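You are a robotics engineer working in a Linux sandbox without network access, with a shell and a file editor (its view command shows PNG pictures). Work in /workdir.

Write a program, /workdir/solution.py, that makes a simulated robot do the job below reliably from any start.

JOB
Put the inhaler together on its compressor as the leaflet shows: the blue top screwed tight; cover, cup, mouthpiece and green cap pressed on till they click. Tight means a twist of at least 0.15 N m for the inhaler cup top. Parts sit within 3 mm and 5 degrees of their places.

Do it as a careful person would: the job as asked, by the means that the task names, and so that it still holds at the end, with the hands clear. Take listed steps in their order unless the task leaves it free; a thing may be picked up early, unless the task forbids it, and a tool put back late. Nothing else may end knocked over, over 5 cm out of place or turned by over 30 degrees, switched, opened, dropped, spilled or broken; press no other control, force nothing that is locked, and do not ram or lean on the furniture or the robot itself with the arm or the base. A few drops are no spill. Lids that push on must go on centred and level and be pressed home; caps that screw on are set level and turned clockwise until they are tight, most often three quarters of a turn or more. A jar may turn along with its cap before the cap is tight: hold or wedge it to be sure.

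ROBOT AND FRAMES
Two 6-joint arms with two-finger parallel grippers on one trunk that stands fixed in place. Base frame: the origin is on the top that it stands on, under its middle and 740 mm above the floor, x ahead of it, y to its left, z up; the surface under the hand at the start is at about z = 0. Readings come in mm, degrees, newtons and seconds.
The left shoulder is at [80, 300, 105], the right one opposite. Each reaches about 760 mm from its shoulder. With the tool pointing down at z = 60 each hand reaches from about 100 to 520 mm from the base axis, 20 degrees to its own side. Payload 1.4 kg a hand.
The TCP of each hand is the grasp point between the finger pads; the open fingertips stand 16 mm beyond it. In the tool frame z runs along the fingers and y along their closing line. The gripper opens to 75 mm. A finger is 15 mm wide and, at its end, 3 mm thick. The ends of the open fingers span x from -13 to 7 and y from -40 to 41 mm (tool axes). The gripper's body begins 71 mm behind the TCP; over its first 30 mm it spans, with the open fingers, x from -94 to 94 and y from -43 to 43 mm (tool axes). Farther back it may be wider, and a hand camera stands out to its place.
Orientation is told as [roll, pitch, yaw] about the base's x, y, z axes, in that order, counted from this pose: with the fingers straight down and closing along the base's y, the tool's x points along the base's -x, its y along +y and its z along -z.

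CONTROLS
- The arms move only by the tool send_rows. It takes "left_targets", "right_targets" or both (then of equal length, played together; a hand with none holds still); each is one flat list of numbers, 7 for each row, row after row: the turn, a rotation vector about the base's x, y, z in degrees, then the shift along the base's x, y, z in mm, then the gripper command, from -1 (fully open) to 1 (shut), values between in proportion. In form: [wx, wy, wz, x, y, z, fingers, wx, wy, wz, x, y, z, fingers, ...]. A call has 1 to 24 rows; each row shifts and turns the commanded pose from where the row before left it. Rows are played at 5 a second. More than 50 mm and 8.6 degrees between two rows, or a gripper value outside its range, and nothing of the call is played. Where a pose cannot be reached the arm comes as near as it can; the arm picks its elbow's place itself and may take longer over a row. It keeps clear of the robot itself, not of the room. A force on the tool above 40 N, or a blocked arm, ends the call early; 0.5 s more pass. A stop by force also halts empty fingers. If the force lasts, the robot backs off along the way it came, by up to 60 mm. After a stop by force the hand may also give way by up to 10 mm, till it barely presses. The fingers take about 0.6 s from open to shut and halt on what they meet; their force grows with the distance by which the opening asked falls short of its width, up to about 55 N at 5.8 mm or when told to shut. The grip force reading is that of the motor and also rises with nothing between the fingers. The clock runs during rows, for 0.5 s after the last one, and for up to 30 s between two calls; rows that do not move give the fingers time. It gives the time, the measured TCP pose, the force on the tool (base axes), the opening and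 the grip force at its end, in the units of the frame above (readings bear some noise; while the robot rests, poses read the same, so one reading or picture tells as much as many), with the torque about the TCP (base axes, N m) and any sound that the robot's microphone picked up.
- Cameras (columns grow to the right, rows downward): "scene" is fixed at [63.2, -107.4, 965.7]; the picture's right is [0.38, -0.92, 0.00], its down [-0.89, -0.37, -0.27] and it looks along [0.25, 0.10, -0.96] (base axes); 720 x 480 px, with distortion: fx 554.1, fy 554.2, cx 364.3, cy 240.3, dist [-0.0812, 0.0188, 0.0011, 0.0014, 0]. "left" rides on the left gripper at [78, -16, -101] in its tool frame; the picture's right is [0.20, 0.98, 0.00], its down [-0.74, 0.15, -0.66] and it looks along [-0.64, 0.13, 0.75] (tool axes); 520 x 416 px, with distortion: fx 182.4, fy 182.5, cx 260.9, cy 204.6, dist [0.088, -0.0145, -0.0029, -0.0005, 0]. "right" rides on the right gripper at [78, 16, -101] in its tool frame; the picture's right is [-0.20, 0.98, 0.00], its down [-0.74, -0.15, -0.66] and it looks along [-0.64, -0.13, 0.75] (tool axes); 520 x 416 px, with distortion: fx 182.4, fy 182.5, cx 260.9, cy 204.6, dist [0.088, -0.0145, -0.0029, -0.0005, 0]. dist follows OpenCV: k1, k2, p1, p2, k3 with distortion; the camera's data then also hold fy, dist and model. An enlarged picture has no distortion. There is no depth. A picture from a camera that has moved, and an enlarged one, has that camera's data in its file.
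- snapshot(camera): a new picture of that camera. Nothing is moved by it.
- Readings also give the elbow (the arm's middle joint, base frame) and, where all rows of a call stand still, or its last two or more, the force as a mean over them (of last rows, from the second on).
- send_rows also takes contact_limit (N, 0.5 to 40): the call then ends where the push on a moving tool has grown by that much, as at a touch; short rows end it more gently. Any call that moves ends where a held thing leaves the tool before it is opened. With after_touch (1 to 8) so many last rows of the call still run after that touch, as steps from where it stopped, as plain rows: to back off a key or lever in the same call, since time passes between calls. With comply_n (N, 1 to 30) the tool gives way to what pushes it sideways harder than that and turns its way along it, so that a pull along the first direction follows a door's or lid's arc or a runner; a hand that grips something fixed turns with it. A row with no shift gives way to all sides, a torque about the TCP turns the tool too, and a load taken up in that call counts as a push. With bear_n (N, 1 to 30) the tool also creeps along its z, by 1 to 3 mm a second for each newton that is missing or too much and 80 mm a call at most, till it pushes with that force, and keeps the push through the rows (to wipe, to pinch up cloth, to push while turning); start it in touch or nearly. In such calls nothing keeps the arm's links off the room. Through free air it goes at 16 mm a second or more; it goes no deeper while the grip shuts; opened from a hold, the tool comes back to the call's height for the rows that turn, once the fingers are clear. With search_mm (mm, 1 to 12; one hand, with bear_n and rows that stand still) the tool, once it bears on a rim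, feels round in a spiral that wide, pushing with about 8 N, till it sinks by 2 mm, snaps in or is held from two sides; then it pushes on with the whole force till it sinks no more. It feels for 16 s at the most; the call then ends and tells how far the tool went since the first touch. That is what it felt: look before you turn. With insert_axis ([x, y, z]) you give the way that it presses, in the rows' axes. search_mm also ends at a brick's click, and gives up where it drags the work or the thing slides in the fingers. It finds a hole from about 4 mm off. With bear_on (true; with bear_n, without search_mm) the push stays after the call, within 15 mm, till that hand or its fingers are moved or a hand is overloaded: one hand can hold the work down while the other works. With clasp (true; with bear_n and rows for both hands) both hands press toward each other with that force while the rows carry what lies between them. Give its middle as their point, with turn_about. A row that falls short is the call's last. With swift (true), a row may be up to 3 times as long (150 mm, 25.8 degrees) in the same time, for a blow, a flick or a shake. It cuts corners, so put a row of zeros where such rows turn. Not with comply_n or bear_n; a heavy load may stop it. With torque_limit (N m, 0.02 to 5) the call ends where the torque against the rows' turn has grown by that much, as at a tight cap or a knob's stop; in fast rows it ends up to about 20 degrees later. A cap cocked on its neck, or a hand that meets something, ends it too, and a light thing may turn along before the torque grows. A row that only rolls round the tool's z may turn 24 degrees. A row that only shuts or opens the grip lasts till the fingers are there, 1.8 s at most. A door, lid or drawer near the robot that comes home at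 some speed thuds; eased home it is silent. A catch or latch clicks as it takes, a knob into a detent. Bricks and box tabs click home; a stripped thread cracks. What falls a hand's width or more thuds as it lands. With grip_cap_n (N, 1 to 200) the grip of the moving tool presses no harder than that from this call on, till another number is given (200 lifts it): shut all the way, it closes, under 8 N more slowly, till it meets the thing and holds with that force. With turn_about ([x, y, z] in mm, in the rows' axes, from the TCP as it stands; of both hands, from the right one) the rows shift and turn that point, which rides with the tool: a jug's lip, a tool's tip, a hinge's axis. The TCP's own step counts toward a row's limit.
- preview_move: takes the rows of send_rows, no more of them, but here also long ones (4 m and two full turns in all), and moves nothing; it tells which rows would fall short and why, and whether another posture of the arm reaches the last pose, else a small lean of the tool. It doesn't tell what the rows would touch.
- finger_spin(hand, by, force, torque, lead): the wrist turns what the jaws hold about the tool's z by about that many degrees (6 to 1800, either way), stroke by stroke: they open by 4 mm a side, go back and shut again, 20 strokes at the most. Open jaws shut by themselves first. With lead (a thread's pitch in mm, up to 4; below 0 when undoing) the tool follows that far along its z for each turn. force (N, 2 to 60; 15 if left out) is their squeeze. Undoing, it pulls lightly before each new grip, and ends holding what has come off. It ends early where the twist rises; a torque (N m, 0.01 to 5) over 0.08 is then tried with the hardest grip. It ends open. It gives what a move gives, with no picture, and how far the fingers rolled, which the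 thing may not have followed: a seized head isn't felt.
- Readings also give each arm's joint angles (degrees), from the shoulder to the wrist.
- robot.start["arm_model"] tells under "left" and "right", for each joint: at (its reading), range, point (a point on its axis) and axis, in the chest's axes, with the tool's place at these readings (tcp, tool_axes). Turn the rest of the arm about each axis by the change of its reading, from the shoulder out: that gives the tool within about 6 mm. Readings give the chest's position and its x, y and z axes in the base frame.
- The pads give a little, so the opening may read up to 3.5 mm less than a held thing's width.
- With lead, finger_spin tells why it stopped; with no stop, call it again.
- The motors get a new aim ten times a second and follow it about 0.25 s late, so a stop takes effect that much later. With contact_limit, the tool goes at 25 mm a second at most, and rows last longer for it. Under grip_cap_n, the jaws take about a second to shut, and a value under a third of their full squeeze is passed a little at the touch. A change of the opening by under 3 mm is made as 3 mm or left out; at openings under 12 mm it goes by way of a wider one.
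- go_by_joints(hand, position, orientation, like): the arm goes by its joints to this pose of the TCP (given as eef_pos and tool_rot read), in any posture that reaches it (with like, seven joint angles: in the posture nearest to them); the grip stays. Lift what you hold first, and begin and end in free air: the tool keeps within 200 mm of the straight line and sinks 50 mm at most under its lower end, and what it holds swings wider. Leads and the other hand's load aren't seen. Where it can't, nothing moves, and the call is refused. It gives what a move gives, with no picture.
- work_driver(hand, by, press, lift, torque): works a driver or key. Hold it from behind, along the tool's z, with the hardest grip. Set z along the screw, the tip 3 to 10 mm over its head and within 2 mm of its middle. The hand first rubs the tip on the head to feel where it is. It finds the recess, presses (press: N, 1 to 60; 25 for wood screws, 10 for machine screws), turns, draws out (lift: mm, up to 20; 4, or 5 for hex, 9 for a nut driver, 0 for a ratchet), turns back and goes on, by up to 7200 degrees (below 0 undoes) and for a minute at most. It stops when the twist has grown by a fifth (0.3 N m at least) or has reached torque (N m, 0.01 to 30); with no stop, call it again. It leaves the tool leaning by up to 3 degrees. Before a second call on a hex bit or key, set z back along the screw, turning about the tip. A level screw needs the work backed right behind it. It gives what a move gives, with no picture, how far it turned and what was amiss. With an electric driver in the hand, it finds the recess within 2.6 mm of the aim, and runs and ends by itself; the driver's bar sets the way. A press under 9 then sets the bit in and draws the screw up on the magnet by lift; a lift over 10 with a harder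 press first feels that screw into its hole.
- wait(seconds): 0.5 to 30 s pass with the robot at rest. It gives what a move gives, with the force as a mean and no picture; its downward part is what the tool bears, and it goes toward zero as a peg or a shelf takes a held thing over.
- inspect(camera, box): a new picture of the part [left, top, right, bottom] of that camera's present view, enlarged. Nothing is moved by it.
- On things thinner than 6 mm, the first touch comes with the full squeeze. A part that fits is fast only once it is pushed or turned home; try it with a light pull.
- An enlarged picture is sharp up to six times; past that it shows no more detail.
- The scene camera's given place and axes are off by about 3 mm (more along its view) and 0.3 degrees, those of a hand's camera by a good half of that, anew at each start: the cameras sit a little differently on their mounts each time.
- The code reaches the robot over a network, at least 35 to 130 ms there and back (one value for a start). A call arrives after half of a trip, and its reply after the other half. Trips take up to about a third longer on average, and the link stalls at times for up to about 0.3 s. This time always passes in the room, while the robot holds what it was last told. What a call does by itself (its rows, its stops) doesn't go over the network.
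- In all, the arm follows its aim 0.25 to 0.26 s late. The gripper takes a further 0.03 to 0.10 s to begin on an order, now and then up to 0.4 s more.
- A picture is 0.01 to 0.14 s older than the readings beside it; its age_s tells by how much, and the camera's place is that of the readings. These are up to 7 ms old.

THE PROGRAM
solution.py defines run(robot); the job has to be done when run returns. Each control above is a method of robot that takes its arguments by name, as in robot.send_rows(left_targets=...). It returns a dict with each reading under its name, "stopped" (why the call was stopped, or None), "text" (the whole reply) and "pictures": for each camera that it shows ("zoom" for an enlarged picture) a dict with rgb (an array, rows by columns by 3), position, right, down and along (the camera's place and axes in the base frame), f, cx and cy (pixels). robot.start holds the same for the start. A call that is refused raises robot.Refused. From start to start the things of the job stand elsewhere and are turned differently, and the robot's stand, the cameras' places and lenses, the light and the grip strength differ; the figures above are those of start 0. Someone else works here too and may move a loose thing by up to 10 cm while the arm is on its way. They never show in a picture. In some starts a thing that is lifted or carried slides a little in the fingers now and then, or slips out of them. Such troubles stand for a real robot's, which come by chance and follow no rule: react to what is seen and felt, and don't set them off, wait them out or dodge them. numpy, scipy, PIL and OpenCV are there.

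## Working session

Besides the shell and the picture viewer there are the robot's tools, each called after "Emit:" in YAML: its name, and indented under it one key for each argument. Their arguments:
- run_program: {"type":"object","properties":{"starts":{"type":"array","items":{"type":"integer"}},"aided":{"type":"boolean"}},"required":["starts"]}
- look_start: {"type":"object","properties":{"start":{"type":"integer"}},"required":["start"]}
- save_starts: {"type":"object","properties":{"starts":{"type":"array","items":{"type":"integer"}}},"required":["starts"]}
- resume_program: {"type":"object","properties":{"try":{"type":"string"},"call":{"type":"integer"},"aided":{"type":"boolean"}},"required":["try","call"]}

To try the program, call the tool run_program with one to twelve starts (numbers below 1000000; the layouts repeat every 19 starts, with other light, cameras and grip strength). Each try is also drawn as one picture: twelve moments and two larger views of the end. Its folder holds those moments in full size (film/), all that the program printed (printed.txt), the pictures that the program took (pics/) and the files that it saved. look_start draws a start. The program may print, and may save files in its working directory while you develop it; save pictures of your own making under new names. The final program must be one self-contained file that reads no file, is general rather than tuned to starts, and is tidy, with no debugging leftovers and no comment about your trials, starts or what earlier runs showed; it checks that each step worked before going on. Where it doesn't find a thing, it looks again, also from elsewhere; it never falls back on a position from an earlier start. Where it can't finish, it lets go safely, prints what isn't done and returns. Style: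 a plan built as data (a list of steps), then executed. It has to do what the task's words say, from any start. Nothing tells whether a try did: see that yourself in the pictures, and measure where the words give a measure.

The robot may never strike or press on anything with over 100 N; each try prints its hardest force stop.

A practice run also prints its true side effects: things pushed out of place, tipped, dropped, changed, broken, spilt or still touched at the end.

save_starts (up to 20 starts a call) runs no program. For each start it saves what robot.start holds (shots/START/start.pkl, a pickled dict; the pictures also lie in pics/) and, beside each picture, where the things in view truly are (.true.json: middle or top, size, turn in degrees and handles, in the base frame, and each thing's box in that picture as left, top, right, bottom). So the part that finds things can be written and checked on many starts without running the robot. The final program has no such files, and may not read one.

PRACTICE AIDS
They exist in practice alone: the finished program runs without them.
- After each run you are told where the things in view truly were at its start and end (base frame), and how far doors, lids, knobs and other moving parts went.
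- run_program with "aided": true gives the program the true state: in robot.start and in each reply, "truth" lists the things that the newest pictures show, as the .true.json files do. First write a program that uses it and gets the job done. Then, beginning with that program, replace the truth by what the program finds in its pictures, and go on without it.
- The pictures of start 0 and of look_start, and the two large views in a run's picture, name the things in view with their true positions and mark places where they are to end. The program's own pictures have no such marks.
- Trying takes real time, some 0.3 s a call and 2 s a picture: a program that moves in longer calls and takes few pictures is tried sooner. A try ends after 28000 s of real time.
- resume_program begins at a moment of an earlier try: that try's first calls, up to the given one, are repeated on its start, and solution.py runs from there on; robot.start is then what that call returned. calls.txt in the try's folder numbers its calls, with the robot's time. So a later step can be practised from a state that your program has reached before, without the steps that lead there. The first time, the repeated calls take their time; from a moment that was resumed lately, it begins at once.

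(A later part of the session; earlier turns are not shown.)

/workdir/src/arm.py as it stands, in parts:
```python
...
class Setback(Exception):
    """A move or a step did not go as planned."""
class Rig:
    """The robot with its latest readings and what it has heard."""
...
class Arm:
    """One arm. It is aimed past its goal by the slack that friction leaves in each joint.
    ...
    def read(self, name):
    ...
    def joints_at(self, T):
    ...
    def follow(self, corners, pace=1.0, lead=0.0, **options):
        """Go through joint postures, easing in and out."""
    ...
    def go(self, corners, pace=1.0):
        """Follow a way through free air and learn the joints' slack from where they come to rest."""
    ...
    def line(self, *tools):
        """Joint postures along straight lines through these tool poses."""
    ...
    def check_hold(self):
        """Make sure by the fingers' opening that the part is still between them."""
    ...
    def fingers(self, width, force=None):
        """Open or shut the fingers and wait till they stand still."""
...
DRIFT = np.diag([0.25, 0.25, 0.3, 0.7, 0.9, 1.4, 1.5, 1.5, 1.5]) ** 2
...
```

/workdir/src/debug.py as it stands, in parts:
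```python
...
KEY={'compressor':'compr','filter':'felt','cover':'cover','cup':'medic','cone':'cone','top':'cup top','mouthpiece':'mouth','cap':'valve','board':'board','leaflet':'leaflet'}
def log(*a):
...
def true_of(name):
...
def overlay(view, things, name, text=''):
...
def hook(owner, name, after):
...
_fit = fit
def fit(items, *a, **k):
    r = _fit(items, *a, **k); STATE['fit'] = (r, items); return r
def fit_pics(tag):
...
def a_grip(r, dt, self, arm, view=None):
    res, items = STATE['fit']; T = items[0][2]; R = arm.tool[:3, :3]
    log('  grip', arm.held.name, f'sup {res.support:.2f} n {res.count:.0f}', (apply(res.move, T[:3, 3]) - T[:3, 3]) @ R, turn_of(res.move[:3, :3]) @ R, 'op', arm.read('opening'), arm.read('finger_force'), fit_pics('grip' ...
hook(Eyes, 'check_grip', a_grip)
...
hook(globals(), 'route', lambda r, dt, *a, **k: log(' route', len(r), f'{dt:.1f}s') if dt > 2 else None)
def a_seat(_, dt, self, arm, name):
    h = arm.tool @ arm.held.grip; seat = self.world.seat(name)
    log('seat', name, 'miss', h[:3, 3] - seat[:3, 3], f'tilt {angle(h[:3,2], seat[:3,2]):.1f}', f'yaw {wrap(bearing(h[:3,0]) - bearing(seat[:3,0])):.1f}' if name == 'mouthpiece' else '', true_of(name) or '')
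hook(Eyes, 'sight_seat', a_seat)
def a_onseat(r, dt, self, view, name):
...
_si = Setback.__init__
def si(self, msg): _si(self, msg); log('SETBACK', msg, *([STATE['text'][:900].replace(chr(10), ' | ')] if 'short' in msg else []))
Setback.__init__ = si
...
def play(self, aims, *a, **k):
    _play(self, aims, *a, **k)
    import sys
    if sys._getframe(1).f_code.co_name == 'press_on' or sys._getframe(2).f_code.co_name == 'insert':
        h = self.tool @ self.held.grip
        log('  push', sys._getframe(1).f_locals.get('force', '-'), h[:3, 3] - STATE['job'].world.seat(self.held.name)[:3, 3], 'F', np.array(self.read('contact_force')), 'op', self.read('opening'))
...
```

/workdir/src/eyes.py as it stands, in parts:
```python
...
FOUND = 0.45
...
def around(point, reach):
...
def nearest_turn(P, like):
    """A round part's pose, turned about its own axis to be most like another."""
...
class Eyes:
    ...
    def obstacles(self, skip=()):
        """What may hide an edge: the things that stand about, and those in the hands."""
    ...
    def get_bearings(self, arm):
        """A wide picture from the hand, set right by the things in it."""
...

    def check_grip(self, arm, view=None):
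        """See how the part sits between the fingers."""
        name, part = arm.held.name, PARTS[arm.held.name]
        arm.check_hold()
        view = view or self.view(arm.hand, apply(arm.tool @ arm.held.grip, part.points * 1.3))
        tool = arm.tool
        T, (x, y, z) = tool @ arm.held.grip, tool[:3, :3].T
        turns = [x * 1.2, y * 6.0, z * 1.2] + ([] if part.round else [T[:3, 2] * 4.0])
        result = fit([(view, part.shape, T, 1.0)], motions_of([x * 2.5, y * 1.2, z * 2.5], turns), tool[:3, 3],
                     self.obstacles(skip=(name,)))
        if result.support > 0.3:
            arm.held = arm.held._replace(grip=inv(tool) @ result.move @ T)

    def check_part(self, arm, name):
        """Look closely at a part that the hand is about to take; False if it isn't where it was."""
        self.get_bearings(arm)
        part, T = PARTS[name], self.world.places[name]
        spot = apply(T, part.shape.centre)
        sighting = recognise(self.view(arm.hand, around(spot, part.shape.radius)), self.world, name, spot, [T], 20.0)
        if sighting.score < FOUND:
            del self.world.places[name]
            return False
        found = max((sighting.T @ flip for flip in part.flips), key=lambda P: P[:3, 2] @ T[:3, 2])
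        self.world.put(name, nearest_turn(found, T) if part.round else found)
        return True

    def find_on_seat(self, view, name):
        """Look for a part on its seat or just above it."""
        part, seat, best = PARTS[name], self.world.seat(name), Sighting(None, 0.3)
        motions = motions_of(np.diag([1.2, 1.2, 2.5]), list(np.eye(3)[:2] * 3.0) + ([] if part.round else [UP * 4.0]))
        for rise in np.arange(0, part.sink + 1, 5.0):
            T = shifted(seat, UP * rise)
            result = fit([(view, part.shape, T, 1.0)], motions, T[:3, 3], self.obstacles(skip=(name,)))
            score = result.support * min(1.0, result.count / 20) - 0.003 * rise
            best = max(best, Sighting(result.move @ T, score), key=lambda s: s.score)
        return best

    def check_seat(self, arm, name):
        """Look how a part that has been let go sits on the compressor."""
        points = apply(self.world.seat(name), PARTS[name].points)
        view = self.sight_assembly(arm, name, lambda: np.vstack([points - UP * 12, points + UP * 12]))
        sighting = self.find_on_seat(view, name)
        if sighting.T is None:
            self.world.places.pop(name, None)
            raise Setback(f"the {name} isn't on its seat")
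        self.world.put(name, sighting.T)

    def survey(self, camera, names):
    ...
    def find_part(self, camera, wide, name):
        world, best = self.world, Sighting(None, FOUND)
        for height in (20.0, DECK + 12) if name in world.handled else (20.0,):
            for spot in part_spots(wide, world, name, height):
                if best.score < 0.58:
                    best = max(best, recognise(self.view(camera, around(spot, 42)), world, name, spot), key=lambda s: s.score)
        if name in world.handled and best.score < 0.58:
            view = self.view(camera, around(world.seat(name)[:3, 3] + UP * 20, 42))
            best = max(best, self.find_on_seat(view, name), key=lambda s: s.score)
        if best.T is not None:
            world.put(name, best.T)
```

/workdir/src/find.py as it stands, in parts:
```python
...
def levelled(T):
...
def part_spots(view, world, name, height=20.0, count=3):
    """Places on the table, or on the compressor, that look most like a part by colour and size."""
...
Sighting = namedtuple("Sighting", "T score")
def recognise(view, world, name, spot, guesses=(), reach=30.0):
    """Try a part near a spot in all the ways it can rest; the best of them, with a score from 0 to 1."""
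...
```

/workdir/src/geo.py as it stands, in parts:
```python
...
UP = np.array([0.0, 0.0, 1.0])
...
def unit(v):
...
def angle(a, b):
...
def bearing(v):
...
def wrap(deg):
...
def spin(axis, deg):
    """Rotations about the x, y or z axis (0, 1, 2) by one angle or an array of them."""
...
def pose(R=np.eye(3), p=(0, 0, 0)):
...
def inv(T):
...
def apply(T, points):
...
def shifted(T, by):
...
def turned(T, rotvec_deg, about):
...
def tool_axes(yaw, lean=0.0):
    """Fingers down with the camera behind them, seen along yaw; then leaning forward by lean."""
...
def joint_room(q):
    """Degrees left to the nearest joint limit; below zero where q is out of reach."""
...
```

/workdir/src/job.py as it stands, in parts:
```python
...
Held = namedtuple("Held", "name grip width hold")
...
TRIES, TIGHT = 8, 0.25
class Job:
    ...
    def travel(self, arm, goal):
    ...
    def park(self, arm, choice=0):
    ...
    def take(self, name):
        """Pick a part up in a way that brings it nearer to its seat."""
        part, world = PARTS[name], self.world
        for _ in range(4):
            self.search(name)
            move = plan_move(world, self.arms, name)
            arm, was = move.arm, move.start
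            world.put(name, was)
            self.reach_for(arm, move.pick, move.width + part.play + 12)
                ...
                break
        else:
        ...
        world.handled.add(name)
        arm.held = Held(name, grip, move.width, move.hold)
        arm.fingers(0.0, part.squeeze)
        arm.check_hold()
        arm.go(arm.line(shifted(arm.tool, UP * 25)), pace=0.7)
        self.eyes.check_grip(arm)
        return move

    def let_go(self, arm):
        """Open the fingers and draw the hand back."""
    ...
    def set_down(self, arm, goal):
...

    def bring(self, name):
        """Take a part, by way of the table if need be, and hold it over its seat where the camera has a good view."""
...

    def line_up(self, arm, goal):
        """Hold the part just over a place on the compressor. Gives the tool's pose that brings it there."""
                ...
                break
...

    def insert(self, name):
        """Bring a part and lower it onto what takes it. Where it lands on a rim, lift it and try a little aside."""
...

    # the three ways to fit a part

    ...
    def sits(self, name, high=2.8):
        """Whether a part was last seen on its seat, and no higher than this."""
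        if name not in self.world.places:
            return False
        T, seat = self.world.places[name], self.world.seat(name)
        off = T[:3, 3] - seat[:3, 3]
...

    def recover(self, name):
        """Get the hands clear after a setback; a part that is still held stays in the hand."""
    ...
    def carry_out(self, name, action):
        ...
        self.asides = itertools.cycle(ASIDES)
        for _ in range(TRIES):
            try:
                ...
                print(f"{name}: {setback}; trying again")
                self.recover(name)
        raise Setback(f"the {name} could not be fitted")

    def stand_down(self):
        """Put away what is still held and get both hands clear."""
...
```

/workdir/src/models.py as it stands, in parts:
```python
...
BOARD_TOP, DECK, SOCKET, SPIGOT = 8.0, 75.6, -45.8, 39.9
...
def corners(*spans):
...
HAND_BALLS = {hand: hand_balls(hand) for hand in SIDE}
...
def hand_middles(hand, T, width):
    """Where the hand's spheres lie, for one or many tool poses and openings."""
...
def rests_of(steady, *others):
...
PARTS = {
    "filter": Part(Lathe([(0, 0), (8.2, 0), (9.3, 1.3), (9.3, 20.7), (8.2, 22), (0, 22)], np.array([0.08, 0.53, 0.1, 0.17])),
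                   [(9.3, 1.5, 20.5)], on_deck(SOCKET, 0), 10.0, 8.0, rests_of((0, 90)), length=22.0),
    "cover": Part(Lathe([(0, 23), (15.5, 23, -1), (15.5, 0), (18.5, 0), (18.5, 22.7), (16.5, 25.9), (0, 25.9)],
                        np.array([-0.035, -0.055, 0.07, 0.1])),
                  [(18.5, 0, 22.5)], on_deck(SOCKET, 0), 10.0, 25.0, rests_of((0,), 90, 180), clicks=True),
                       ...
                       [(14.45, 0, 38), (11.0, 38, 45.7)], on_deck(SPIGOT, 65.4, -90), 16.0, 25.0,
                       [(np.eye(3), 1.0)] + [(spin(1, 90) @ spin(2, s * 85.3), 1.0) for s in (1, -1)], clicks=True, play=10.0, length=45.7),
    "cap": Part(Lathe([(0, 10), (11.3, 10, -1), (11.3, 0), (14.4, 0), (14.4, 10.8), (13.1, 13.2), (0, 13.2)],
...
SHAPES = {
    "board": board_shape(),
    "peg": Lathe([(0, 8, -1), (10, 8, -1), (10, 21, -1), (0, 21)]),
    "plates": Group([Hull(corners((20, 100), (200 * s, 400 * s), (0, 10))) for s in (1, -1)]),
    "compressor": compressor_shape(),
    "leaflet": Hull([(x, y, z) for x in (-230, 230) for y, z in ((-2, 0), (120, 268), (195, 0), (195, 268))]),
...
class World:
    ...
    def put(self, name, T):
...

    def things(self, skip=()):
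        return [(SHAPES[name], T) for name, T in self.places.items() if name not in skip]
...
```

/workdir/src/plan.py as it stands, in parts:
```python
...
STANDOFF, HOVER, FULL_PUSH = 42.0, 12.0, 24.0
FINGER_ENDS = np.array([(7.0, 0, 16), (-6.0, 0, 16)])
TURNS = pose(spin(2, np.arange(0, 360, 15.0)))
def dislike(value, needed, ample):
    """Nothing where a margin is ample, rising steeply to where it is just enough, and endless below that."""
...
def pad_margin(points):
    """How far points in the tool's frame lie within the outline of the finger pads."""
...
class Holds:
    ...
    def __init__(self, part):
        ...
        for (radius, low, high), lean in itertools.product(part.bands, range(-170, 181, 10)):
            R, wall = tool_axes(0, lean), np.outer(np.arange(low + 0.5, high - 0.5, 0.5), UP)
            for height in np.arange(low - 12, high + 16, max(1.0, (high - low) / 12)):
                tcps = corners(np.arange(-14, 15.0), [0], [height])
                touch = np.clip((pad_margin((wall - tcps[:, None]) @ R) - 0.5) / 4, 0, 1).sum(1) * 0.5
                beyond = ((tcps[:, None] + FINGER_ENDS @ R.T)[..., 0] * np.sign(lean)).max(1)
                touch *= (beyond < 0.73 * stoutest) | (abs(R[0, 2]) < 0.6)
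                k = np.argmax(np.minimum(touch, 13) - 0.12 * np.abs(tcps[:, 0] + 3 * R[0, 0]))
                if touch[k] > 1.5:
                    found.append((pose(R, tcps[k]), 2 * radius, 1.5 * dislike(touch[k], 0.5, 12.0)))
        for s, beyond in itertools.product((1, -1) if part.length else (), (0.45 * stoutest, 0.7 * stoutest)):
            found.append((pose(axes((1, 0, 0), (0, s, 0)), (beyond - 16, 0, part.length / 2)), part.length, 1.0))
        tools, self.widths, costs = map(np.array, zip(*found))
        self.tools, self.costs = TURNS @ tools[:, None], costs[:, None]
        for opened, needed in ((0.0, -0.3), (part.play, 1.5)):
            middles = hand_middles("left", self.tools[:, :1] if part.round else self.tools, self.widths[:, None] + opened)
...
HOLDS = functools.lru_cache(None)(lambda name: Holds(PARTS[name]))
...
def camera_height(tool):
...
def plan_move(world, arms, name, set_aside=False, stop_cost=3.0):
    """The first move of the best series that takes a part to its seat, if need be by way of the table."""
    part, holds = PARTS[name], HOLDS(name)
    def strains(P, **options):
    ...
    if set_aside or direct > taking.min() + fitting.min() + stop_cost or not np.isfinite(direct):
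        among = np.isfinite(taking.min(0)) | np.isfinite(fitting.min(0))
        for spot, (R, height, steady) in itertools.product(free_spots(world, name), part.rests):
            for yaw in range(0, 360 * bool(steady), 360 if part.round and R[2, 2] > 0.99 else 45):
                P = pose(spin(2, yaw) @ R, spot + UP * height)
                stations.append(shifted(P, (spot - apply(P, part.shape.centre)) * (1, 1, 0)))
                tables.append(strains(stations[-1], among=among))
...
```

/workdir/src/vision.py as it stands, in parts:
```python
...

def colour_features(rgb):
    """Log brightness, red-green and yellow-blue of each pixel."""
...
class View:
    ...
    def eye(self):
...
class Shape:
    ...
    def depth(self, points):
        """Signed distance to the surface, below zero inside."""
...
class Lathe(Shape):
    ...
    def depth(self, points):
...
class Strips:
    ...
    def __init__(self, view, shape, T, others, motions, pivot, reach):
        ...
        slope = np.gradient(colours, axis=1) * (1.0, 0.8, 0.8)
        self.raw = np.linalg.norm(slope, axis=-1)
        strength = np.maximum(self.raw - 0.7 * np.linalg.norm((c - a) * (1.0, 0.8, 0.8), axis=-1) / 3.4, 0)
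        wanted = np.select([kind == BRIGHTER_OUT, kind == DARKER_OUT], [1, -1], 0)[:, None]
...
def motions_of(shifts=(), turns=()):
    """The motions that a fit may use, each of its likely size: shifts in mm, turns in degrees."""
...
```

View /tmp/m.jpg

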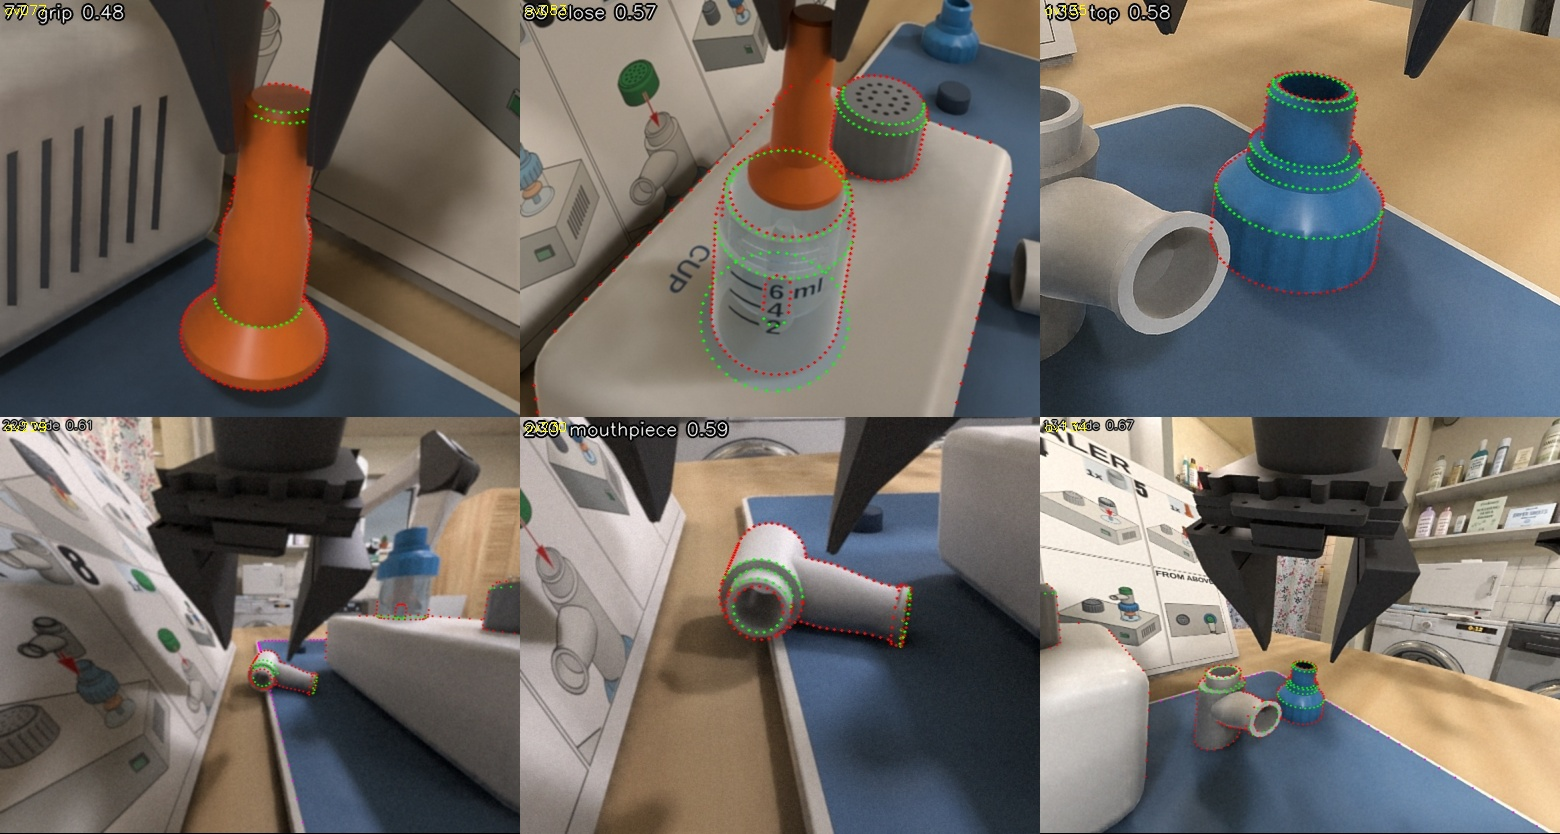

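```bash
cd /workdir && df -h . | tail -1; rm -rf runs/00*/pics runs/01[1-5]*/pics runs/00*/film
python - <<'EOF'
def sub(path, old, new, count=1):
    s = open(path).read()
    assert old in s, (path, old)
    open(path, 'w').write(s.replace(old, new, count))
def between(path, a, b, new):
    s = open(path).read(); i = s.index(a); j = s.index(b, i)
    open(path, 'w').write(s[:i] + new + s[j:])

# edges are placed by the slope of the plain pixel values
sub('src/vision.py', """        self.raw = np.linalg.norm(slope, axis=-1)
        strength = np.maximum(self.raw - 0.7 *""", """        self.raw = np.linalg.norm(np.gradient(np.exp(colours @ TO_CHANNELS), axis=1), axis=-1)
        strength = np.maximum(np.linalg.norm(slope, axis=-1) - 0.7 *""")
sub('src/vision.py', """def colour_features(rgb):""", """TO_CHANNELS = np.array([[1, 1, 1], [1 / 2, -1 / 2, 0], [1 / 3, 1 / 3, -2 / 3]])


def colour_features(rgb):""")

sub('src/models.py', """[(np.eye(3), 1.0)] + [(spin(1, 90) @ spin(2, s * 85.3), 1.0) for s in (1, -1)], clicks""",
    """[(spin(1, 90) @ spin(2, s * 85.3), 1.0) for s in (1, -1)] + rests_of((), 0, 41), clicks""")
sub('src/models.py', """    def things(self, skip=()):""", """    def on_seat(self, name):
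        \"\"\"Whether a part was last seen on its seat, however high and however turned.\"\"\"
        if name not in self.places or "compressor" not in self.places:
            return False
        x, y, z = apply(inv(self.seat(name)), self.places[name][:3, 3])
        return math.hypot(x, y) < 6 and -6 < z < PARTS[name].sink + 4

    def things(self, skip=()):""")

# holds that bear a slip along the axis
between('src/plan.py', "            R, wall = tool_axes(0, lean)", "        for s, beyond in", '''            R, wall = tool_axes(0, lean), np.outer(np.arange(low + 0.5, high - 0.5, 0.5), UP)
            for height in np.arange(low - 12, high + 16, np.clip((high - low) / 12, 1.0, 3.0 if part.round else 1.5)):
                tcps = corners(np.arange(-14, 15.0), [0], [height])
                touch = np.min([np.clip((pad_margin((wall - tcps[:, None] + UP * off) @ R) - 0.5) / 4, 0, 1).sum(1) * 0.5
                                for off in (-1.5, 1.5)], 0)
                beyond = ((tcps[:, None] + FINGER_ENDS @ R.T)[..., 0] * np.sign(lean)).max(1)
                touch *= (beyond < 0.73 * stoutest) | (abs(R[0, 2]) < 0.6)
                k = np.argmax(np.minimum(touch, 13) - 0.12 * np.abs(tcps[:, 0] + 3 * R[0, 0]))
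                if touch[k] > 1.0:
                    found.append((pose(R, tcps[k]), 2 * radius, 1.5 * dislike(touch[k], 0.0, 11.0)))
''')
between('src/plan.py', "        for opened, needed in ((0.0, -0.3)", "HOLDS =", '''
        def room(opened, off=0.0):
            middles = hand_middles("left", self.tools[:, :1] if part.round else self.tools, self.widths[:, None] + opened)
            return (part.shape.depth(middles + UP * off) - HAND_BALLS["left"][:, 3]).min(-1) + np.zeros(len(TURNS))

        self.costs = self.costs + np.where((room(0.0) < -0.3) | (room(part.play) < 1.5), np.inf, 0.0)
        self.costs += 0.8 * sum(np.minimum(room(0.0, off), room(0.0, -off)) < -0.3 for off in (1.0, 2.0))
        self.costs += 0.0 if part.round else dislike(room(part.play), 0.5, 4.5)
        usable = np.isfinite(self.costs).any(1)
        self.tools, self.widths, self.costs = self.tools[usable], self.widths[usable], self.costs[usable]


''')
sub('src/plan.py', """        among = np.isfinite(taking.min(0)) | np.isfinite(fitting.min(0))
""", """        among = np.isfinite(taking.min(0)) | np.isfinite(fitting.min(0))
        for turning in () if part.round or set_aside else TURNS[2::2]:
            stations.append(stations[seat] @ turning)
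            tables.append(strains(stations[-1], among=among, seated=True))
""")
sub('src/plan.py', '''if need be by way of the table."""''', '''if need be by way of stops for a new hold.

    A stop is on the table or, for a part that isn't round, loosely on its seat and turned another way.
    """''')

between('src/eyes.py', "    def check_grip(", "    def check_part(", '''    def check_grip(self, arm, view=None):
        """See how the part sits between the fingers; it may have slid."""
        name, part = arm.held.name, PARTS[arm.held.name]
        arm.check_hold()
        view = view or self.view(arm.hand, apply(arm.tool @ arm.held.grip, part.points * 1.3))
        tool = arm.tool
        T, (x, y, z) = tool @ arm.held.grip, tool[:3, :3].T
        results = []
        for slide in (1.0, 3.0):
            turns = [x * 1.2, y * 5.0 * slide, z * 1.2] + ([] if part.round else [T[:3, 2] * 4.0])
            results.append(fit([(view, part.shape, T, 1.0)], motions_of([x * 2.2 * slide, y * 1.2, z * 2.2 * slide], turns),
                               tool[:3, 3], self.obstacles(skip=(name,))))
        result = results[results[1].support > results[0].support + 0.07]
        if result.support > 0.25:
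            arm.held = arm.held._replace(grip=inv(tool) @ result.move @ T)

''')
sub('src/eyes.py', '''it was."""
        self.get_bearings(arm)
''', '''it was."""
        if self.world.on_seat(name):
            self.check_seat(arm, name)
            return True
        self.get_bearings(arm)
''')
between('src/eyes.py', "    def find_on_seat(", "    def check_seat(", '''    def find_on_seat(self, view, name):
        """Look for a part on its seat or just above it."""
        part, seat, best = PARTS[name], self.world.seat(name), Sighting(None, 0.25)
        motions = motions_of(np.diag([1.0, 1.0, 2.5]), list(np.eye(3)[:2] * 3.0) + ([] if part.round else [UP * 6.0]))
        if part.round:
            seats = [seat]
        elif self.world.on_seat(name):
            seats = [pose(levelled(self.world.places[name])[:3, :3], seat[:3, 3])]
        else:
            seats = seat @ TURNS
        for T, rise in itertools.product(seats, np.arange(0, part.sink + 1, 5.0)):
            T = shifted(T, UP * rise)
            result = fit([(view, part.shape, T, 1.0)], motions, T[:3, 3], self.obstacles(skip=(name,)))
            score = result.support * min(1.0, result.count / 20) - 0.003 * rise
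            best = max(best, Sighting(result.move @ T, score), key=lambda s: s.score)
        return best

''')
between('src/eyes.py', "        world, best = self.world, Sighting(None, FOUND)", "        if best.T is not None:", '''        world, best = self.world, Sighting(None, FOUND)
        if name in world.handled:
            sighting = self.find_on_seat(self.view(camera, around(world.seat(name)[:3, 3] + UP * 20, 42)), name)
            best = max(best, sighting._replace(score=sighting.score + 0.1), key=lambda s: s.score)
        for height in (20.0, DECK + 12) if name in world.handled else (20.0,):
            for spot in part_spots(wide, world, name, height):
                if best.score < 0.58:
                    best = max(best, recognise(self.view(camera, around(spot, 42)), world, name, spot), key=lambda s: s.score)
''')
sub('src/eyes.py', "        self.world.put(name, sighting.T)\n", """        T = self.world.places.get(name, sighting.T)
        self.world.put(name, nearest_turn(sighting.T, T) if PARTS[name].round else sighting.T)
""")

sub('src/job.py', """        arm.held = Held(name, grip, move.width, move.hold)
        arm.fingers(0.0, part.squeeze)
        arm.check_hold()
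        arm.go(arm.line(shifted(arm.tool, UP * 25)), pace=0.7)
""", """        arm.fingers(0.0, part.squeeze)
        widths = np.unique(HOLDS(name).widths)
        arm.held = Held(name, grip, widths[np.argmin(np.abs(widths - 1.2 - arm.read("opening")))], move.hold)
        arm.check_hold()
        arm.go(arm.line(shifted(arm.tool, UP * (part.sink + 8 if was[2, 3] > DECK - 6 else 25))), pace=0.7)
""")
between('src/job.py', "    def bring(self", "    def line_up(", "")
between('src/job.py', "    def insert(self", "    # the three ways", '''    def lower(self, arm, goal):
        """Look at the seat from above, then lower the part onto it. Where it lands on a rim, try a little aside."""
        name, part = arm.held.name, PARTS[arm.held.name]
        tool, low = goal @ inv(arm.held.grip), part.sink + HOVER
        postures = arm.joints_at(shifted(tool, np.outer(np.linspace(np.clip(DECK + 55 - camera_height(tool), low, 90), low, 5), UP)))
        self.travel(arm, postures[np.argmax(np.minimum(joint_room(postures), 3.0))])
        ahead = unit((goal[:3, 3] - apply(arm.tool, self.eyes.mounts[arm.hand][:3, 3])) * (1, 1, 0))
        stages = [(part.sink - 8.0, part.sink - 3.5)] * (part.rise < part.sink - 4)
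        stages.append((part.rise * 0.3, part.sink - 3.5 if part.clicks else part.rise + 3.0))
        for _ in range(3):
            tool = self.line_up(arm, shifted(goal, next(self.asides) @ np.array([ahead, np.cross(UP, ahead)])))
            for height, entered in stages:
                arm.follow(arm.line(shifted(tool, UP * height)), pace=0.3)
                if (arm.tool @ arm.held.grip)[2, 3] - goal[2, 3] > entered:
                    break
            else:
                return tool
            arm.follow(arm.line(shifted(tool, UP * (part.sink + 4))), pace=0.5)
        arm.doubt = arm.doubt + 2 * DRIFT
        raise Setback(f"the {name} doesn't go onto its seat")

    def insert(self, name):
        """Take a part, change the hold on the way if need be, and lower it onto its seat."""
        for _ in range(5):
            move = plan_move(self.world, self.arms, name) if any(arm.held for arm in self.arms) else self.take(name)
            if move.goal[2, 3] < DECK / 2:
                self.set_down(move.arm, move.goal)
                continue
            tool = self.lower(move.arm, move.goal)
            if move.final:
                return move.arm, tool
            self.let_go(move.arm)
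            self.eyes.check_seat(move.arm, name)
        raise Setback(f"no good hold on the {name}")

''')
between('src/job.py', "        if name not in self.world.places:\n            return False\n        T, seat", "    def recover(", '''        if not self.world.on_seat(name):
            return False
        off = inv(self.world.seat(name)) @ self.world.places[name]
        facing = PARTS[name].round or abs(bearing(off[:3, 0])) < 4
        return math.hypot(*off[:2, 3]) < 3 and off[2, 3] < high and angle(off[:3, 2], UP) < 7 and facing

''')
sub('src/job.py', """                self.recover(name)
""", """                self.recover()
                if attempt % 3 == 2:
                    self.put_aside()
""")
sub('src/job.py', "for _ in range(TRIES):", "for attempt in range(TRIES):")
sub('src/job.py', "def recover(self, name):", "def recover(self):")
between('src/job.py', "    def stand_down(", "PLAN =", '''    def put_aside(self):
        """Set down what a hand still holds."""
        for arm in self.arms:
            with contextlib.suppress(Setback):
                if arm.held:
                    self.set_down(arm, plan_move(self.world, self.arms, arm.held.name, set_aside=True).goal)

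    def stand_down(self):
        self.put_aside()
        for arm in self.arms:
            with contextlib.suppress(Setback):
                self.park(arm)


''')

# ---- debug
between('src/debug.py', "def a_seat(", "hook(Eyes, 'sight_seat'", '''def true_centre(name):
    return next((o for k, o in STATE['truth'].items() if KEY[name] in k), None)
def snapshot_of(eyes, arm, tag):
    return dict(tag=tag, hand=arm.hand, name=arm.held.name, grip=arm.held.grip, tool=arm.tool, mount=eyes.mounts[arm.hand], opening=arm.read('opening'), cast=eyes.casts[arm.hand], pics=list(STATE['pics'][-(2 if tag == 'seat' else 1):]), places=dict(eyes.world.places), fitted=list(eyes.world.fitted), part=true_centre(arm.held.name), comp=true_centre('compressor'))
STATE['pics'] = []; DUMP = []
_picture = Rig.picture
def picture(self, camera, box=None):
    p = _picture(self, camera, box)
    if camera != 'scene': STATE['pics'] = STATE['pics'][-1:] + [p]
    return p
Rig.picture = picture
def a_seat(_, dt, self, arm, name):
    h = arm.tool @ arm.held.grip; seat = self.world.seat(name); err = ''
    o, c = true_centre(name), true_centre('compressor')
    if o and c:
        pts = PARTS[name].points; mid = (pts.min(0) + pts.max(0)) / 2
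        true_seat = apply(pose(spin(2, c['yaw']), (*c['centre'][:2], 0)), PARTS[name].seat[:3, 3])
        e = apply(h, mid) - seat[:3, 3] - (np.array(o['centre']) - true_seat)
        ahead = unit((seat[:3, 3] - apply(arm.tool, self.mounts[arm.hand][:3, 3])) * (1, 1, 0))
        err = f"ERR {e @ ahead:.1f} {e @ np.cross(UP, ahead):.1f} {e[2]:.1f} truetilt {o['tilt']}"
    log('seat', name, 'miss', h[:3, 3] - seat[:3, 3], f'tilt {angle(h[:3,2], seat[:3,2]):.1f}', f'yaw {wrap(bearing(h[:3,0]) - bearing(seat[:3,0])):.1f}' if name == 'mouthpiece' else '', err)
    STATE['last_seat'] = snapshot_of(self, arm, 'seat')
def dump(x):
    if STATE['truth']:
        with open('dump.pkl', 'ab') as f: pickle.dump(x, f)
hook(Job, 'line_up', lambda *a: dump(STATE['last_seat']))
hook(Job, 'take', lambda m, dt, self, name: dump(snapshot_of(self.eyes, m.arm, 'take')))
def a_trim(_, dt, self, point, goal, within):
    if not self.held: log('  atpick', self.tool[:3, 3] - goal, 'F', np.array(self.read('contact_force')))
hook(Arm, 'trim', a_trim)
_ch = Arm.check_hold
def ch(self):
    held = self.held
    try: _ch(self)
    except Setback:
        v = STATE['job'].eyes.view(self.hand, around(self.tool[:3, 3], 35))
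        log('  lost', held.name, 'op', self.read('opening'), 'want', held.width, overlay(v, [(SHAPES[held.name], self.tool @ held.grip)], 'lost'), true_of(held.name)); raise
Arm.check_hold = ch
''')
sub('src/debug.py', "co_name == 'insert'", "co_name == 'lower'")
sub('src/debug.py', "    res, items = STATE['fit']; T = items[0][2]; R = arm.tool[:3, :3]\n", "    res, items = STATE['fit']; T = items[0][2]; R = arm.tool[:3, :3]; sups = f\"{STATE['prev'].support:.2f}/\"\n    res = res._replace(move=arm.tool @ arm.held.grip @ inv(T)); STATE['fit'] = res, items\n")
sub('src/debug.py', "f'sup {res.support:.2f} n {res.count:.0f}', (apply(res.move, T[:3, 3])", "f'sup {sups}{res.support:.2f} n {res.count:.0f}', (apply(res.move, T[:3, 3])")
sub('src/debug.py', "r = _fit(items, *a, **k); STATE['fit']", "r = _fit(items, *a, **k); STATE['prev'] = STATE.get('fit', (r,))[0]; STATE['fit']")
sub('src/debug.py', "def si(self, msg): _si(self, msg); log('SETBACK', msg,", "def si(self, msg): _si(self, msg); log('SETBACK', msg.split('; the comm')[0],")
EOF
./build.sh debug; python tools/t15.py mou,top,cap 1 2 3 4 5 7 8 9 2>&1 | cut -c1-100
```

```text
/dev/vda        252G  3.0G   79G   4% /
2093 solution.py
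1 top r final w23 a40 h44 -6 3 124 13 86 -4 | 21 -9 110 46 65 -33 3s
1 mouth r final w22 a70 h51 -16 12 122 39 59 48 | 17 -34 139 8 62 -11 5s
1 cap r final w29 a30 h18 72 42 73 34 89 -2 | 25 0 90 65 73 -33 1s
2 top l final w23 a40 h44 51 43 69 29 94 5 | 26 -5 107 41 108 23 2s
2 mouth l final w29 a50 h10 51 6 126 22 123 62 | -6 3 117 46 41 108 0s
3 top r final w23 a40 h44 1 7 119 24 117 39 | 24 -11 112 45 68 -29 2s
3 mouth r via t90 w29 a90 h-3 5 31 88 60 97 -18 | 65 38 77 61 92 -71 3s
3 mouth r final w29 a70 h11 63 38 74 69 110 109 | -1 10 124 50 20 86 3s
3 cap r final w29 a30 h18 78 36 83 44 65 -53 | 37 -2 91 65 107 33 1s
4 top r final w23 a40 h44 22 -10 136 16 104 18 | 44 8 94 43 70 -25 3s
4 mouth l via t0 w29 a50 h10 28 55 49 70 50 -70 | 70 16 102 57 140 -97 3s
4 mouth l final w29 a30 h34 40 15 78 67 68 -45 | 51 15 77 68 113 47 1s
4 cap l final w29 a30 h18 -19 -23 146 62 100 99 | 50 12 76 66 107 31 1s
5 top r final w23 a40 h44 13 -15 141 14 88 -2 | 42 11 91 42 73 -21 3s
5 mouth r via t0 w29 a60 h10 30 27 95 27 89 10 | 23 32 85 64 30 89 3s
5 mouth r final w29 a30 h36 47 19 73 59 94 7 | 50 24 65 68 110 38 0s
5 cap l final w29 a30 h18 -3 -23 149 31 110 38 | 46 16 71 65 102 22 1s
7 top r final w23 a40 h44 8 -5 132 13 86 -5 | 39 11 90 41 74 -20 3s
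7 mouth r via t90 w29 a100 h6 50 7 121 55 100 -93 | 23 7 122 59 82 22 5s
7 mouth r final w29 a60 h12 50 -16 142 41 119 44 | 20 31 87 61 30 92 0s
7 cap l via t0 w29 a20 h19 -50 -4 141 61 81 23 | 50 12 121 46 70 96 3s
7 cap r final w29 a30 h18 62 2 127 28 70 -39 | 46 23 62 68 103 24 2s
8 top r final w23 a40 h44 11 2 126 13 97 9 | 35 14 86 46 67 -31 3s
8 mouth r via t90 w29 a100 h6 20 4 126 41 83 105 | 16 17 109 62 83 15 5s
8 mouth r final w29 a60 h12 35 -11 138 32 114 28 | 18 26 94 51 30 101 0s
8 cap r final w29 a30 h18 76 46 65 40 98 14 | 42 22 63 65 97 13 1s
9 top l final w23 a50 h43 56 44 66 35 81 -17 | 37 -12 119 30 117 25 3s
9 mouth l final w22 a90 h47 59 57 43 72 96 -52 | 3 -17 151 -44 32 0 4s
9 cap l final w29 a30 h17 -37 -24 146 60 95 101 | 31 4 86 63 104 27 1s
```

Emit:
run_program:
  starts: [21,23,38,22,24,26,27,28]
  aided: true

```text
start 21: the program ran to its end; ended at 51 s after 28 calls; force stops 0; side effects: nb filter is still touched; picture: runs/017_start21/film.png
truly, at the start (base frame, mm): inhaler compressor middle [408.0, 136.0, 49.0], turned 92.0 degrees; felt air filter middle [265.0, 87.0, 19.0], turned 27.0 degrees; mist jet cone middle [429.0, 14.0, 31.0], turned 126.0 degrees; air filter cover middle [447.0, 333.0, 21.0], turned -165.0 degrees; inhaler medicine cup middle [228.0, -117.0, 27.0], turned -14.0 degrees; inhaler cup top middle [429.0, -139.0, 29.0], turned 35.0 degrees; inhaler mouthpiece middle [324.0, 42.0, 20.0], turned -75.0 degrees; air valve cap middle [205.0, 408.0, 7.0], turned -35.0 degrees; blue work board middle [335.0, 93.0, 11.0], turned -88.0 degrees; inhaler leaflet middle [595.0, 97.0, 133.0], turned -90.0 degrees
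truly, at the end (base frame, mm): inhaler compressor middle [408.0, 136.0, 49.0], turned 92.0 degrees; felt air filter middle [263.0, 89.0, 42.0], turned 26.0 degrees; mist jet cone middle [429.0, 14.0, 31.0], turned 126.0 degrees; air filter cover middle [447.0, 333.0, 21.0], turned -165.0 degrees; inhaler medicine cup middle [228.0, -117.0, 27.0], turned 69.0 degrees; inhaler cup top middle [429.0, -139.0, 29.0], turned 35.0 degrees; inhaler mouthpiece middle [324.0, 42.0, 20.0], turned -75.0 degrees; air valve cap middle [205.0, 408.0, 7.0], turned -35.0 degrees; blue work board middle [335.0, 93.0, 11.0], turned -88.0 degrees; inhaler leaflet middle [595.0, 97.0, 133.0], turned -90.0 degrees
CRASH pport + 0.07]
             ~~~~~~~^^^^^^^^^^^^^^^^^^^^^^^^^^^^^^^^^^^^^^^^^^^^^^^^
TypeError: list indices must be integers or slices, not numpy.bool

start 23: the program ran to its end; ended at 38 s after 25 calls; force stops 0; side effects: nb filter is still touched; picture: runs/017_start23/film.png
truly, at the start (base frame, mm): inhaler compressor middle [339.0, 60.0, 49.0], turned -90.0 degrees; felt air filter middle [305.0, 176.0, 19.0], turned 175.0 degrees; mist jet cone middle [435.0, 170.0, 31.0], turned 171.0 degrees; air filter cover middle [228.0, 193.0, 21.0], turned 66.0 degrees; inhaler medicine cup middle [188.0, 146.0, 22.0], turned 112.0 degrees; inhaler cup top middle [375.0, -203.0, 29.0], turned 58.0 degrees; inhaler mouthpiece middle [454.0, 17.0, 20.0], turned 167.0 degrees; air valve cap middle [206.0, 334.0, 11.0], turned -179.0 degrees; blue work board middle [339.0, 60.0, 11.0], turned -90.0 degrees; inhaler leaflet middle [614.0, 53.0, 133.0], turned -91.0 degrees
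truly, at the end (base frame, mm): inhaler compressor middle [339.0, 60.0, 49.0], turned -90.0 degrees; felt air filter middle [303.0, 176.0, 43.0], turned 175.0 degrees; mist jet cone middle [435.0, 170.0, 31.0], turned 171.0 degrees; air filter cover middle [228.0, 193.0, 21.0], turned 66.0 degrees; inhaler medicine cup middle [188.0, 146.0, 22.0], turned 112.0 degrees; inhaler cup top middle [375.0, -203.0, 29.0], turned 58.0 degrees; inhaler mouthpiece middle [454.0, 17.0, 20.0], turned 167.0 degrees; air valve cap middle [206.0, 334.0, 11.0], turned -179.0 degrees; blue work board middle [339.0, 60.0, 11.0], turned -90.0 degrees; inhaler leaflet middle [614.0, 53.0, 133.0], turned -91.0 degrees
CRASH pport + 0.07]
             ~~~~~~~^^^^^^^^^^^^^^^^^^^^^^^^^^^^^^^^^^^^^^^^^^^^^^^^
TypeError: list indices must be integers or slices, not numpy.bool

start 38: the program ran to its end; ended at 72 s after 40 calls; force stops 0; side effects: nb filter is still touched; picture: runs/017_start38/film.png
truly, at the start (base frame, mm): inhaler compressor middle [418.0, -25.0, 49.0], turned 89.0 degrees; felt air filter middle [185.0, 12.0, 9.0], turned -91.0 degrees; mist jet cone middle [352.0, 183.0, 31.0], turned -60.0 degrees; air filter cover middle [290.0, 127.0, 21.0], turned 45.0 degrees; inhaler medicine cup middle [286.0, -98.0, 27.0], turned -12.0 degrees; inhaler cup top middle [369.0, -220.0, 29.0], turned -138.0 degrees; inhaler mouthpiece middle [371.0, -152.0, 31.0], turned -94.0 degrees; air valve cap middle [265.0, 263.0, 15.0], turned 148.0 degrees; blue work board middle [335.0, 11.0, 11.0], turned -94.0 degrees; inhaler leaflet middle [614.0, -44.0, 133.0], turned -88.0 degrees
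truly, at the end (base frame, mm): inhaler compressor middle [418.0, -25.0, 49.0], turned 89.0 degrees; felt air filter middle [185.0, 14.0, 32.0], turned -91.0 degrees; mist jet cone middle [352.0, 183.0, 31.0], turned -60.0 degrees; air filter cover middle [256.0, 218.0, 21.0], turned 51.0 degrees; inhaler medicine cup middle [291.0, -98.0, 27.0], turned 10.0 degrees; inhaler cup top middle [369.0, -220.0, 29.0], turned -138.0 degrees; inhaler mouthpiece middle [371.0, -152.0, 31.0], turned -94.0 degrees; air valve cap middle [265.0, 263.0, 15.0], turned 148.0 degrees; blue work board middle [335.0, 11.0, 11.0], turned -94.0 degrees; inhaler leaflet middle [614.0, -44.0, 133.0], turned -88.0 degrees
CRASH pport + 0.07]
             ~~~~~~~^^^^^^^^^^^^^^^^^^^^^^^^^^^^^^^^^^^^^^^^^^^^^^^^
TypeError: list indices must be integers or slices, not numpy.bool

start 22: the program ran to its end; ended at 44 s after 29 calls; force stops 0; side effects: nb filter is still touched; picture: runs/017_start22/film.png
truly, at the start (base frame, mm): inhaler compressor middle [339.0, -90.0, 49.0], turned -90.0 degrees; felt air filter middle [226.0, 105.0, 19.0], turned -16.0 degrees; mist jet cone middle [437.0, -48.0, 31.0], turned 152.0 degrees; air filter cover middle [225.0, -162.0, 21.0], turned -70.0 degrees; inhaler medicine cup middle [216.0, -48.0, 27.0], turned -64.0 degrees; inhaler cup top middle [437.0, -353.0, 29.0], turned 173.0 degrees; inhaler mouthpiece middle [442.0, -280.0, 20.0], turned 113.0 degrees; air valve cap middle [116.0, 164.0, 7.0], turned 158.0 degrees; blue work board middle [339.0, -90.0, 11.0], turned -90.0 degrees; inhaler leaflet middle [602.0, -31.0, 133.0], turned -88.0 degrees
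truly, at the end (base frame, mm): inhaler compressor middle [339.0, -90.0, 49.0], turned -90.0 degrees; felt air filter middle [225.0, 106.0, 44.0], turned -15.0 degrees; mist jet cone middle [437.0, -48.0, 31.0], turned 152.0 degrees; air filter cover middle [225.0, -162.0, 21.0], turned -70.0 degrees; inhaler medicine cup middle [216.0, -48.0, 27.0], turned -53.0 degrees; inhaler cup top middle [437.0, -353.0, 29.0], turned 173.0 degrees; inhaler mouthpiece middle [442.0, -280.0, 20.0], turned 113.0 degrees; air valve cap middle [116.0, 164.0, 7.0], turned 158.0 degrees; blue work board middle [339.0, -90.0, 11.0], turned -90.0 degrees; inhaler leaflet middle [602.0, -31.0, 133.0], turned -88.0 degrees
CRASH pport + 0.07]
             ~~~~~~~^^^^^^^^^^^^^^^^^^^^^^^^^^^^^^^^^^^^^^^^^^^^^^^^
TypeError: list indices must be integers or slices, not numpy.bool

start 24: the program ran to its end; ended at 44 s after 24 calls; force stops 0; side effects: nb filter is still touched; picture: runs/017_start24/film.png
truly, at the start (base frame, mm): inhaler compressor middle [369.0, 54.0, 49.0], turned -97.0 degrees; felt air filter middle [216.0, 23.0, 19.0], turned 167.0 degrees; mist jet cone middle [410.0, 205.0, 31.0], turned 147.0 degrees; air filter cover middle [336.0, 278.0, 19.0], turned -21.0 degrees; inhaler medicine cup middle [120.0, -135.0, 19.0], turned 8.0 degrees; inhaler cup top middle [365.0, -229.0, 29.0], turned -87.0 degrees; inhaler mouthpiece middle [454.0, -82.0, 20.0], turned -69.0 degrees; air valve cap middle [276.0, 342.0, 7.0], turned 61.0 degrees; blue work board middle [337.0, 5.0, 11.0], turned -87.0 degrees; inhaler leaflet middle [608.0, -37.0, 133.0], turned -91.0 degrees
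truly, at the end (base frame, mm): inhaler compressor middle [369.0, 54.0, 49.0], turned -97.0 degrees; felt air filter middle [215.0, 24.0, 41.0], turned 167.0 degrees; mist jet cone middle [410.0, 205.0, 31.0], turned 147.0 degrees; air filter cover middle [336.0, 278.0, 19.0], turned -21.0 degrees; inhaler medicine cup middle [120.0, -135.0, 19.0], turned 8.0 degrees; inhaler cup top middle [365.0, -229.0, 29.0], turned -87.0 degrees; inhaler mouthpiece middle [454.0, -82.0, 20.0], turned -69.0 degrees; air valve cap middle [276.0, 342.0, 7.0], turned 61.0 degrees; blue work board middle [337.0, 5.0, 11.0], turned -87.0 degrees; inhaler leaflet middle [608.0, -37.0, 133.0], turned -91.0 degrees
CRASH pport + 0.07]
             ~~~~~~~^^^^^^^^^^^^^^^^^^^^^^^^^^^^^^^^^^^^^^^^^^^^^^^^
TypeError: list indices must be integers or slices, not numpy.bool

start 26: the program ran to its end; ended at 42 s after 28 calls; force stops 0; side effects: nb filter is still touched; picture: runs/017_start26/film.png
truly, at the start (base frame, mm): inhaler compressor middle [380.0, 41.0, 49.0], turned -86.0 degrees; felt air filter middle [126.0, 238.0, 9.0], turned -92.0 degrees; mist jet cone middle [306.0, 225.0, 31.0], turned 118.0 degrees; air filter cover middle [148.0, 170.0, 20.0], turned 169.0 degrees; inhaler medicine cup middle [196.0, -18.0, 27.0], turned 59.0 degrees; inhaler cup top middle [408.0, -240.0, 29.0], turned -66.0 degrees; inhaler mouthpiece middle [316.0, -135.0, 20.0], turned 53.0 degrees; air valve cap middle [157.0, 352.0, 7.0], turned 135.0 degrees; inhaler leaflet middle [561.0, 40.0, 133.0], turned -90.0 degrees; blue work board middle [289.0, 10.0, 11.0], turned -90.0 degrees
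truly, at the end (base frame, mm): inhaler compressor middle [380.0, 41.0, 49.0], turned -86.0 degrees; felt air filter middle [127.0, 239.0, 35.0], turned -94.0 degrees; mist jet cone middle [306.0, 225.0, 31.0], turned 118.0 degrees; air filter cover middle [148.0, 170.0, 20.0], turned 169.0 degrees; inhaler medicine cup middle [197.0, -14.0, 27.0], turned 72.0 degrees; inhaler cup top middle [408.0, -240.0, 29.0], turned -66.0 degrees; inhaler mouthpiece middle [316.0, -135.0, 20.0], turned 53.0 degrees; air valve cap middle [157.0, 352.0, 7.0], turned 135.0 degrees; blue work board middle [289.0, 10.0, 11.0], turned -90.0 degrees
CRASH pport + 0.07]
             ~~~~~~~^^^^^^^^^^^^^^^^^^^^^^^^^^^^^^^^^^^^^^^^^^^^^^^^
TypeError: list indices must be integers or slices, not numpy.bool

start 27: the program ran to its end; ended at 48 s after 27 calls; force stops 0; side effects: nb filter is still touched; picture: runs/017_start27/film.png
truly, at the start (base frame, mm): inhaler compressor middle [396.0, 27.0, 49.0], turned -92.0 degrees; felt air filter middle [251.0, -98.0, 19.0], turned 95.0 degrees; mist jet cone middle [444.0, 187.0, 31.0], turned 91.0 degrees; air filter cover middle [212.0, 109.0, 21.0], turned 120.0 degrees; inhaler medicine cup middle [272.0, 14.0, 27.0], turned 176.0 degrees; inhaler cup top middle [440.0, -244.0, 29.0], turned -68.0 degrees; inhaler mouthpiece middle [315.0, -118.0, 20.0], turned -175.0 degrees; air valve cap middle [203.0, 220.0, 15.0], turned -114.0 degrees; blue work board middle [331.0, -7.0, 11.0], turned -86.0 degrees; inhaler leaflet middle [605.0, 30.0, 133.0], turned -91.0 degrees
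truly, at the end (base frame, mm): inhaler compressor middle [396.0, 27.0, 49.0], turned -92.0 degrees; felt air filter middle [251.0, -99.0, 37.0], turned 94.0 degrees; mist jet cone middle [444.0, 187.0, 31.0], turned 91.0 degrees; air filter cover middle [212.0, 109.0, 21.0], turned 120.0 degrees; inhaler medicine cup middle [272.0, 14.0, 27.0], turned 147.0 degrees; inhaler cup top middle [440.0, -244.0, 29.0], turned -68.0 degrees; inhaler mouthpiece middle [315.0, -118.0, 20.0], turned -175.0 degrees; air valve cap middle [203.0, 220.0, 15.0], turned -114.0 degrees; blue work board middle [331.0, -7.0, 11.0], turned -86.0 degrees; inhaler leaflet middle [605.0, 30.0, 133.0], turned -91.0 degrees
CRASH pport + 0.07]
             ~~~~~~~^^^^^^^^^^^^^^^^^^^^^^^^^^^^^^^^^^^^^^^^^^^^^^^^
TypeError: list indices must be integers or slices, not numpy.bool

start 28: the program ran to its end; ended at 44 s after 24 calls; force stops 0; side effects: nb filter is still touched; picture: runs/017_start28/film.png
truly, at the start (base frame, mm): inhaler compressor middle [392.0, 101.0, 49.0], turned 104.0 degrees; felt air filter middle [248.0, 14.0, 19.0], turned -174.0 degrees; mist jet cone middle [392.0, 243.0, 31.0], turned -22.0 degrees; air filter cover middle [220.0, 273.0, 21.0], turned 173.0 degrees; inhaler medicine cup middle [216.0, 79.0, 27.0], turned -87.0 degrees; inhaler cup top middle [363.0, -171.0, 26.0], turned 144.0 degrees; inhaler mouthpiece middle [393.0, -82.0, 20.0], turned -20.0 degrees; air valve cap middle [206.0, 372.0, 12.0], turned 65.0 degrees; blue work board middle [339.0, 110.0, 11.0], turned -90.0 degrees; inhaler leaflet middle [604.0, 57.0, 133.0], turned -87.0 degrees
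truly, at the end (base frame, mm): inhaler compressor middle [392.0, 101.0, 49.0], turned 104.0 degrees; felt air filter middle [248.0, 15.0, 40.0], turned -174.0 degrees; mist jet cone middle [392.0, 243.0, 31.0], turned -22.0 degrees; inhaler medicine cup middle [216.0, 79.0, 27.0], turned -86.0 degrees; inhaler cup top middle [363.0, -171.0, 26.0], turned 144.0 degrees; inhaler mouthpiece middle [393.0, -82.0, 20.0], turned -20.0 degrees; blue work board middle [339.0, 110.0, 11.0], turned -90.0 degrees; inhaler leaflet middle [604.0, 57.0, 133.0], turned -87.0 degrees
CRASH pport + 0.07]
             ~~~~~~~^^^^^^^^^^^^^^^^^^^^^^^^^^^^^^^^^^^^^^^^^^^^^^^^
TypeError: list indices must be integers or slices, not numpy.bool
```

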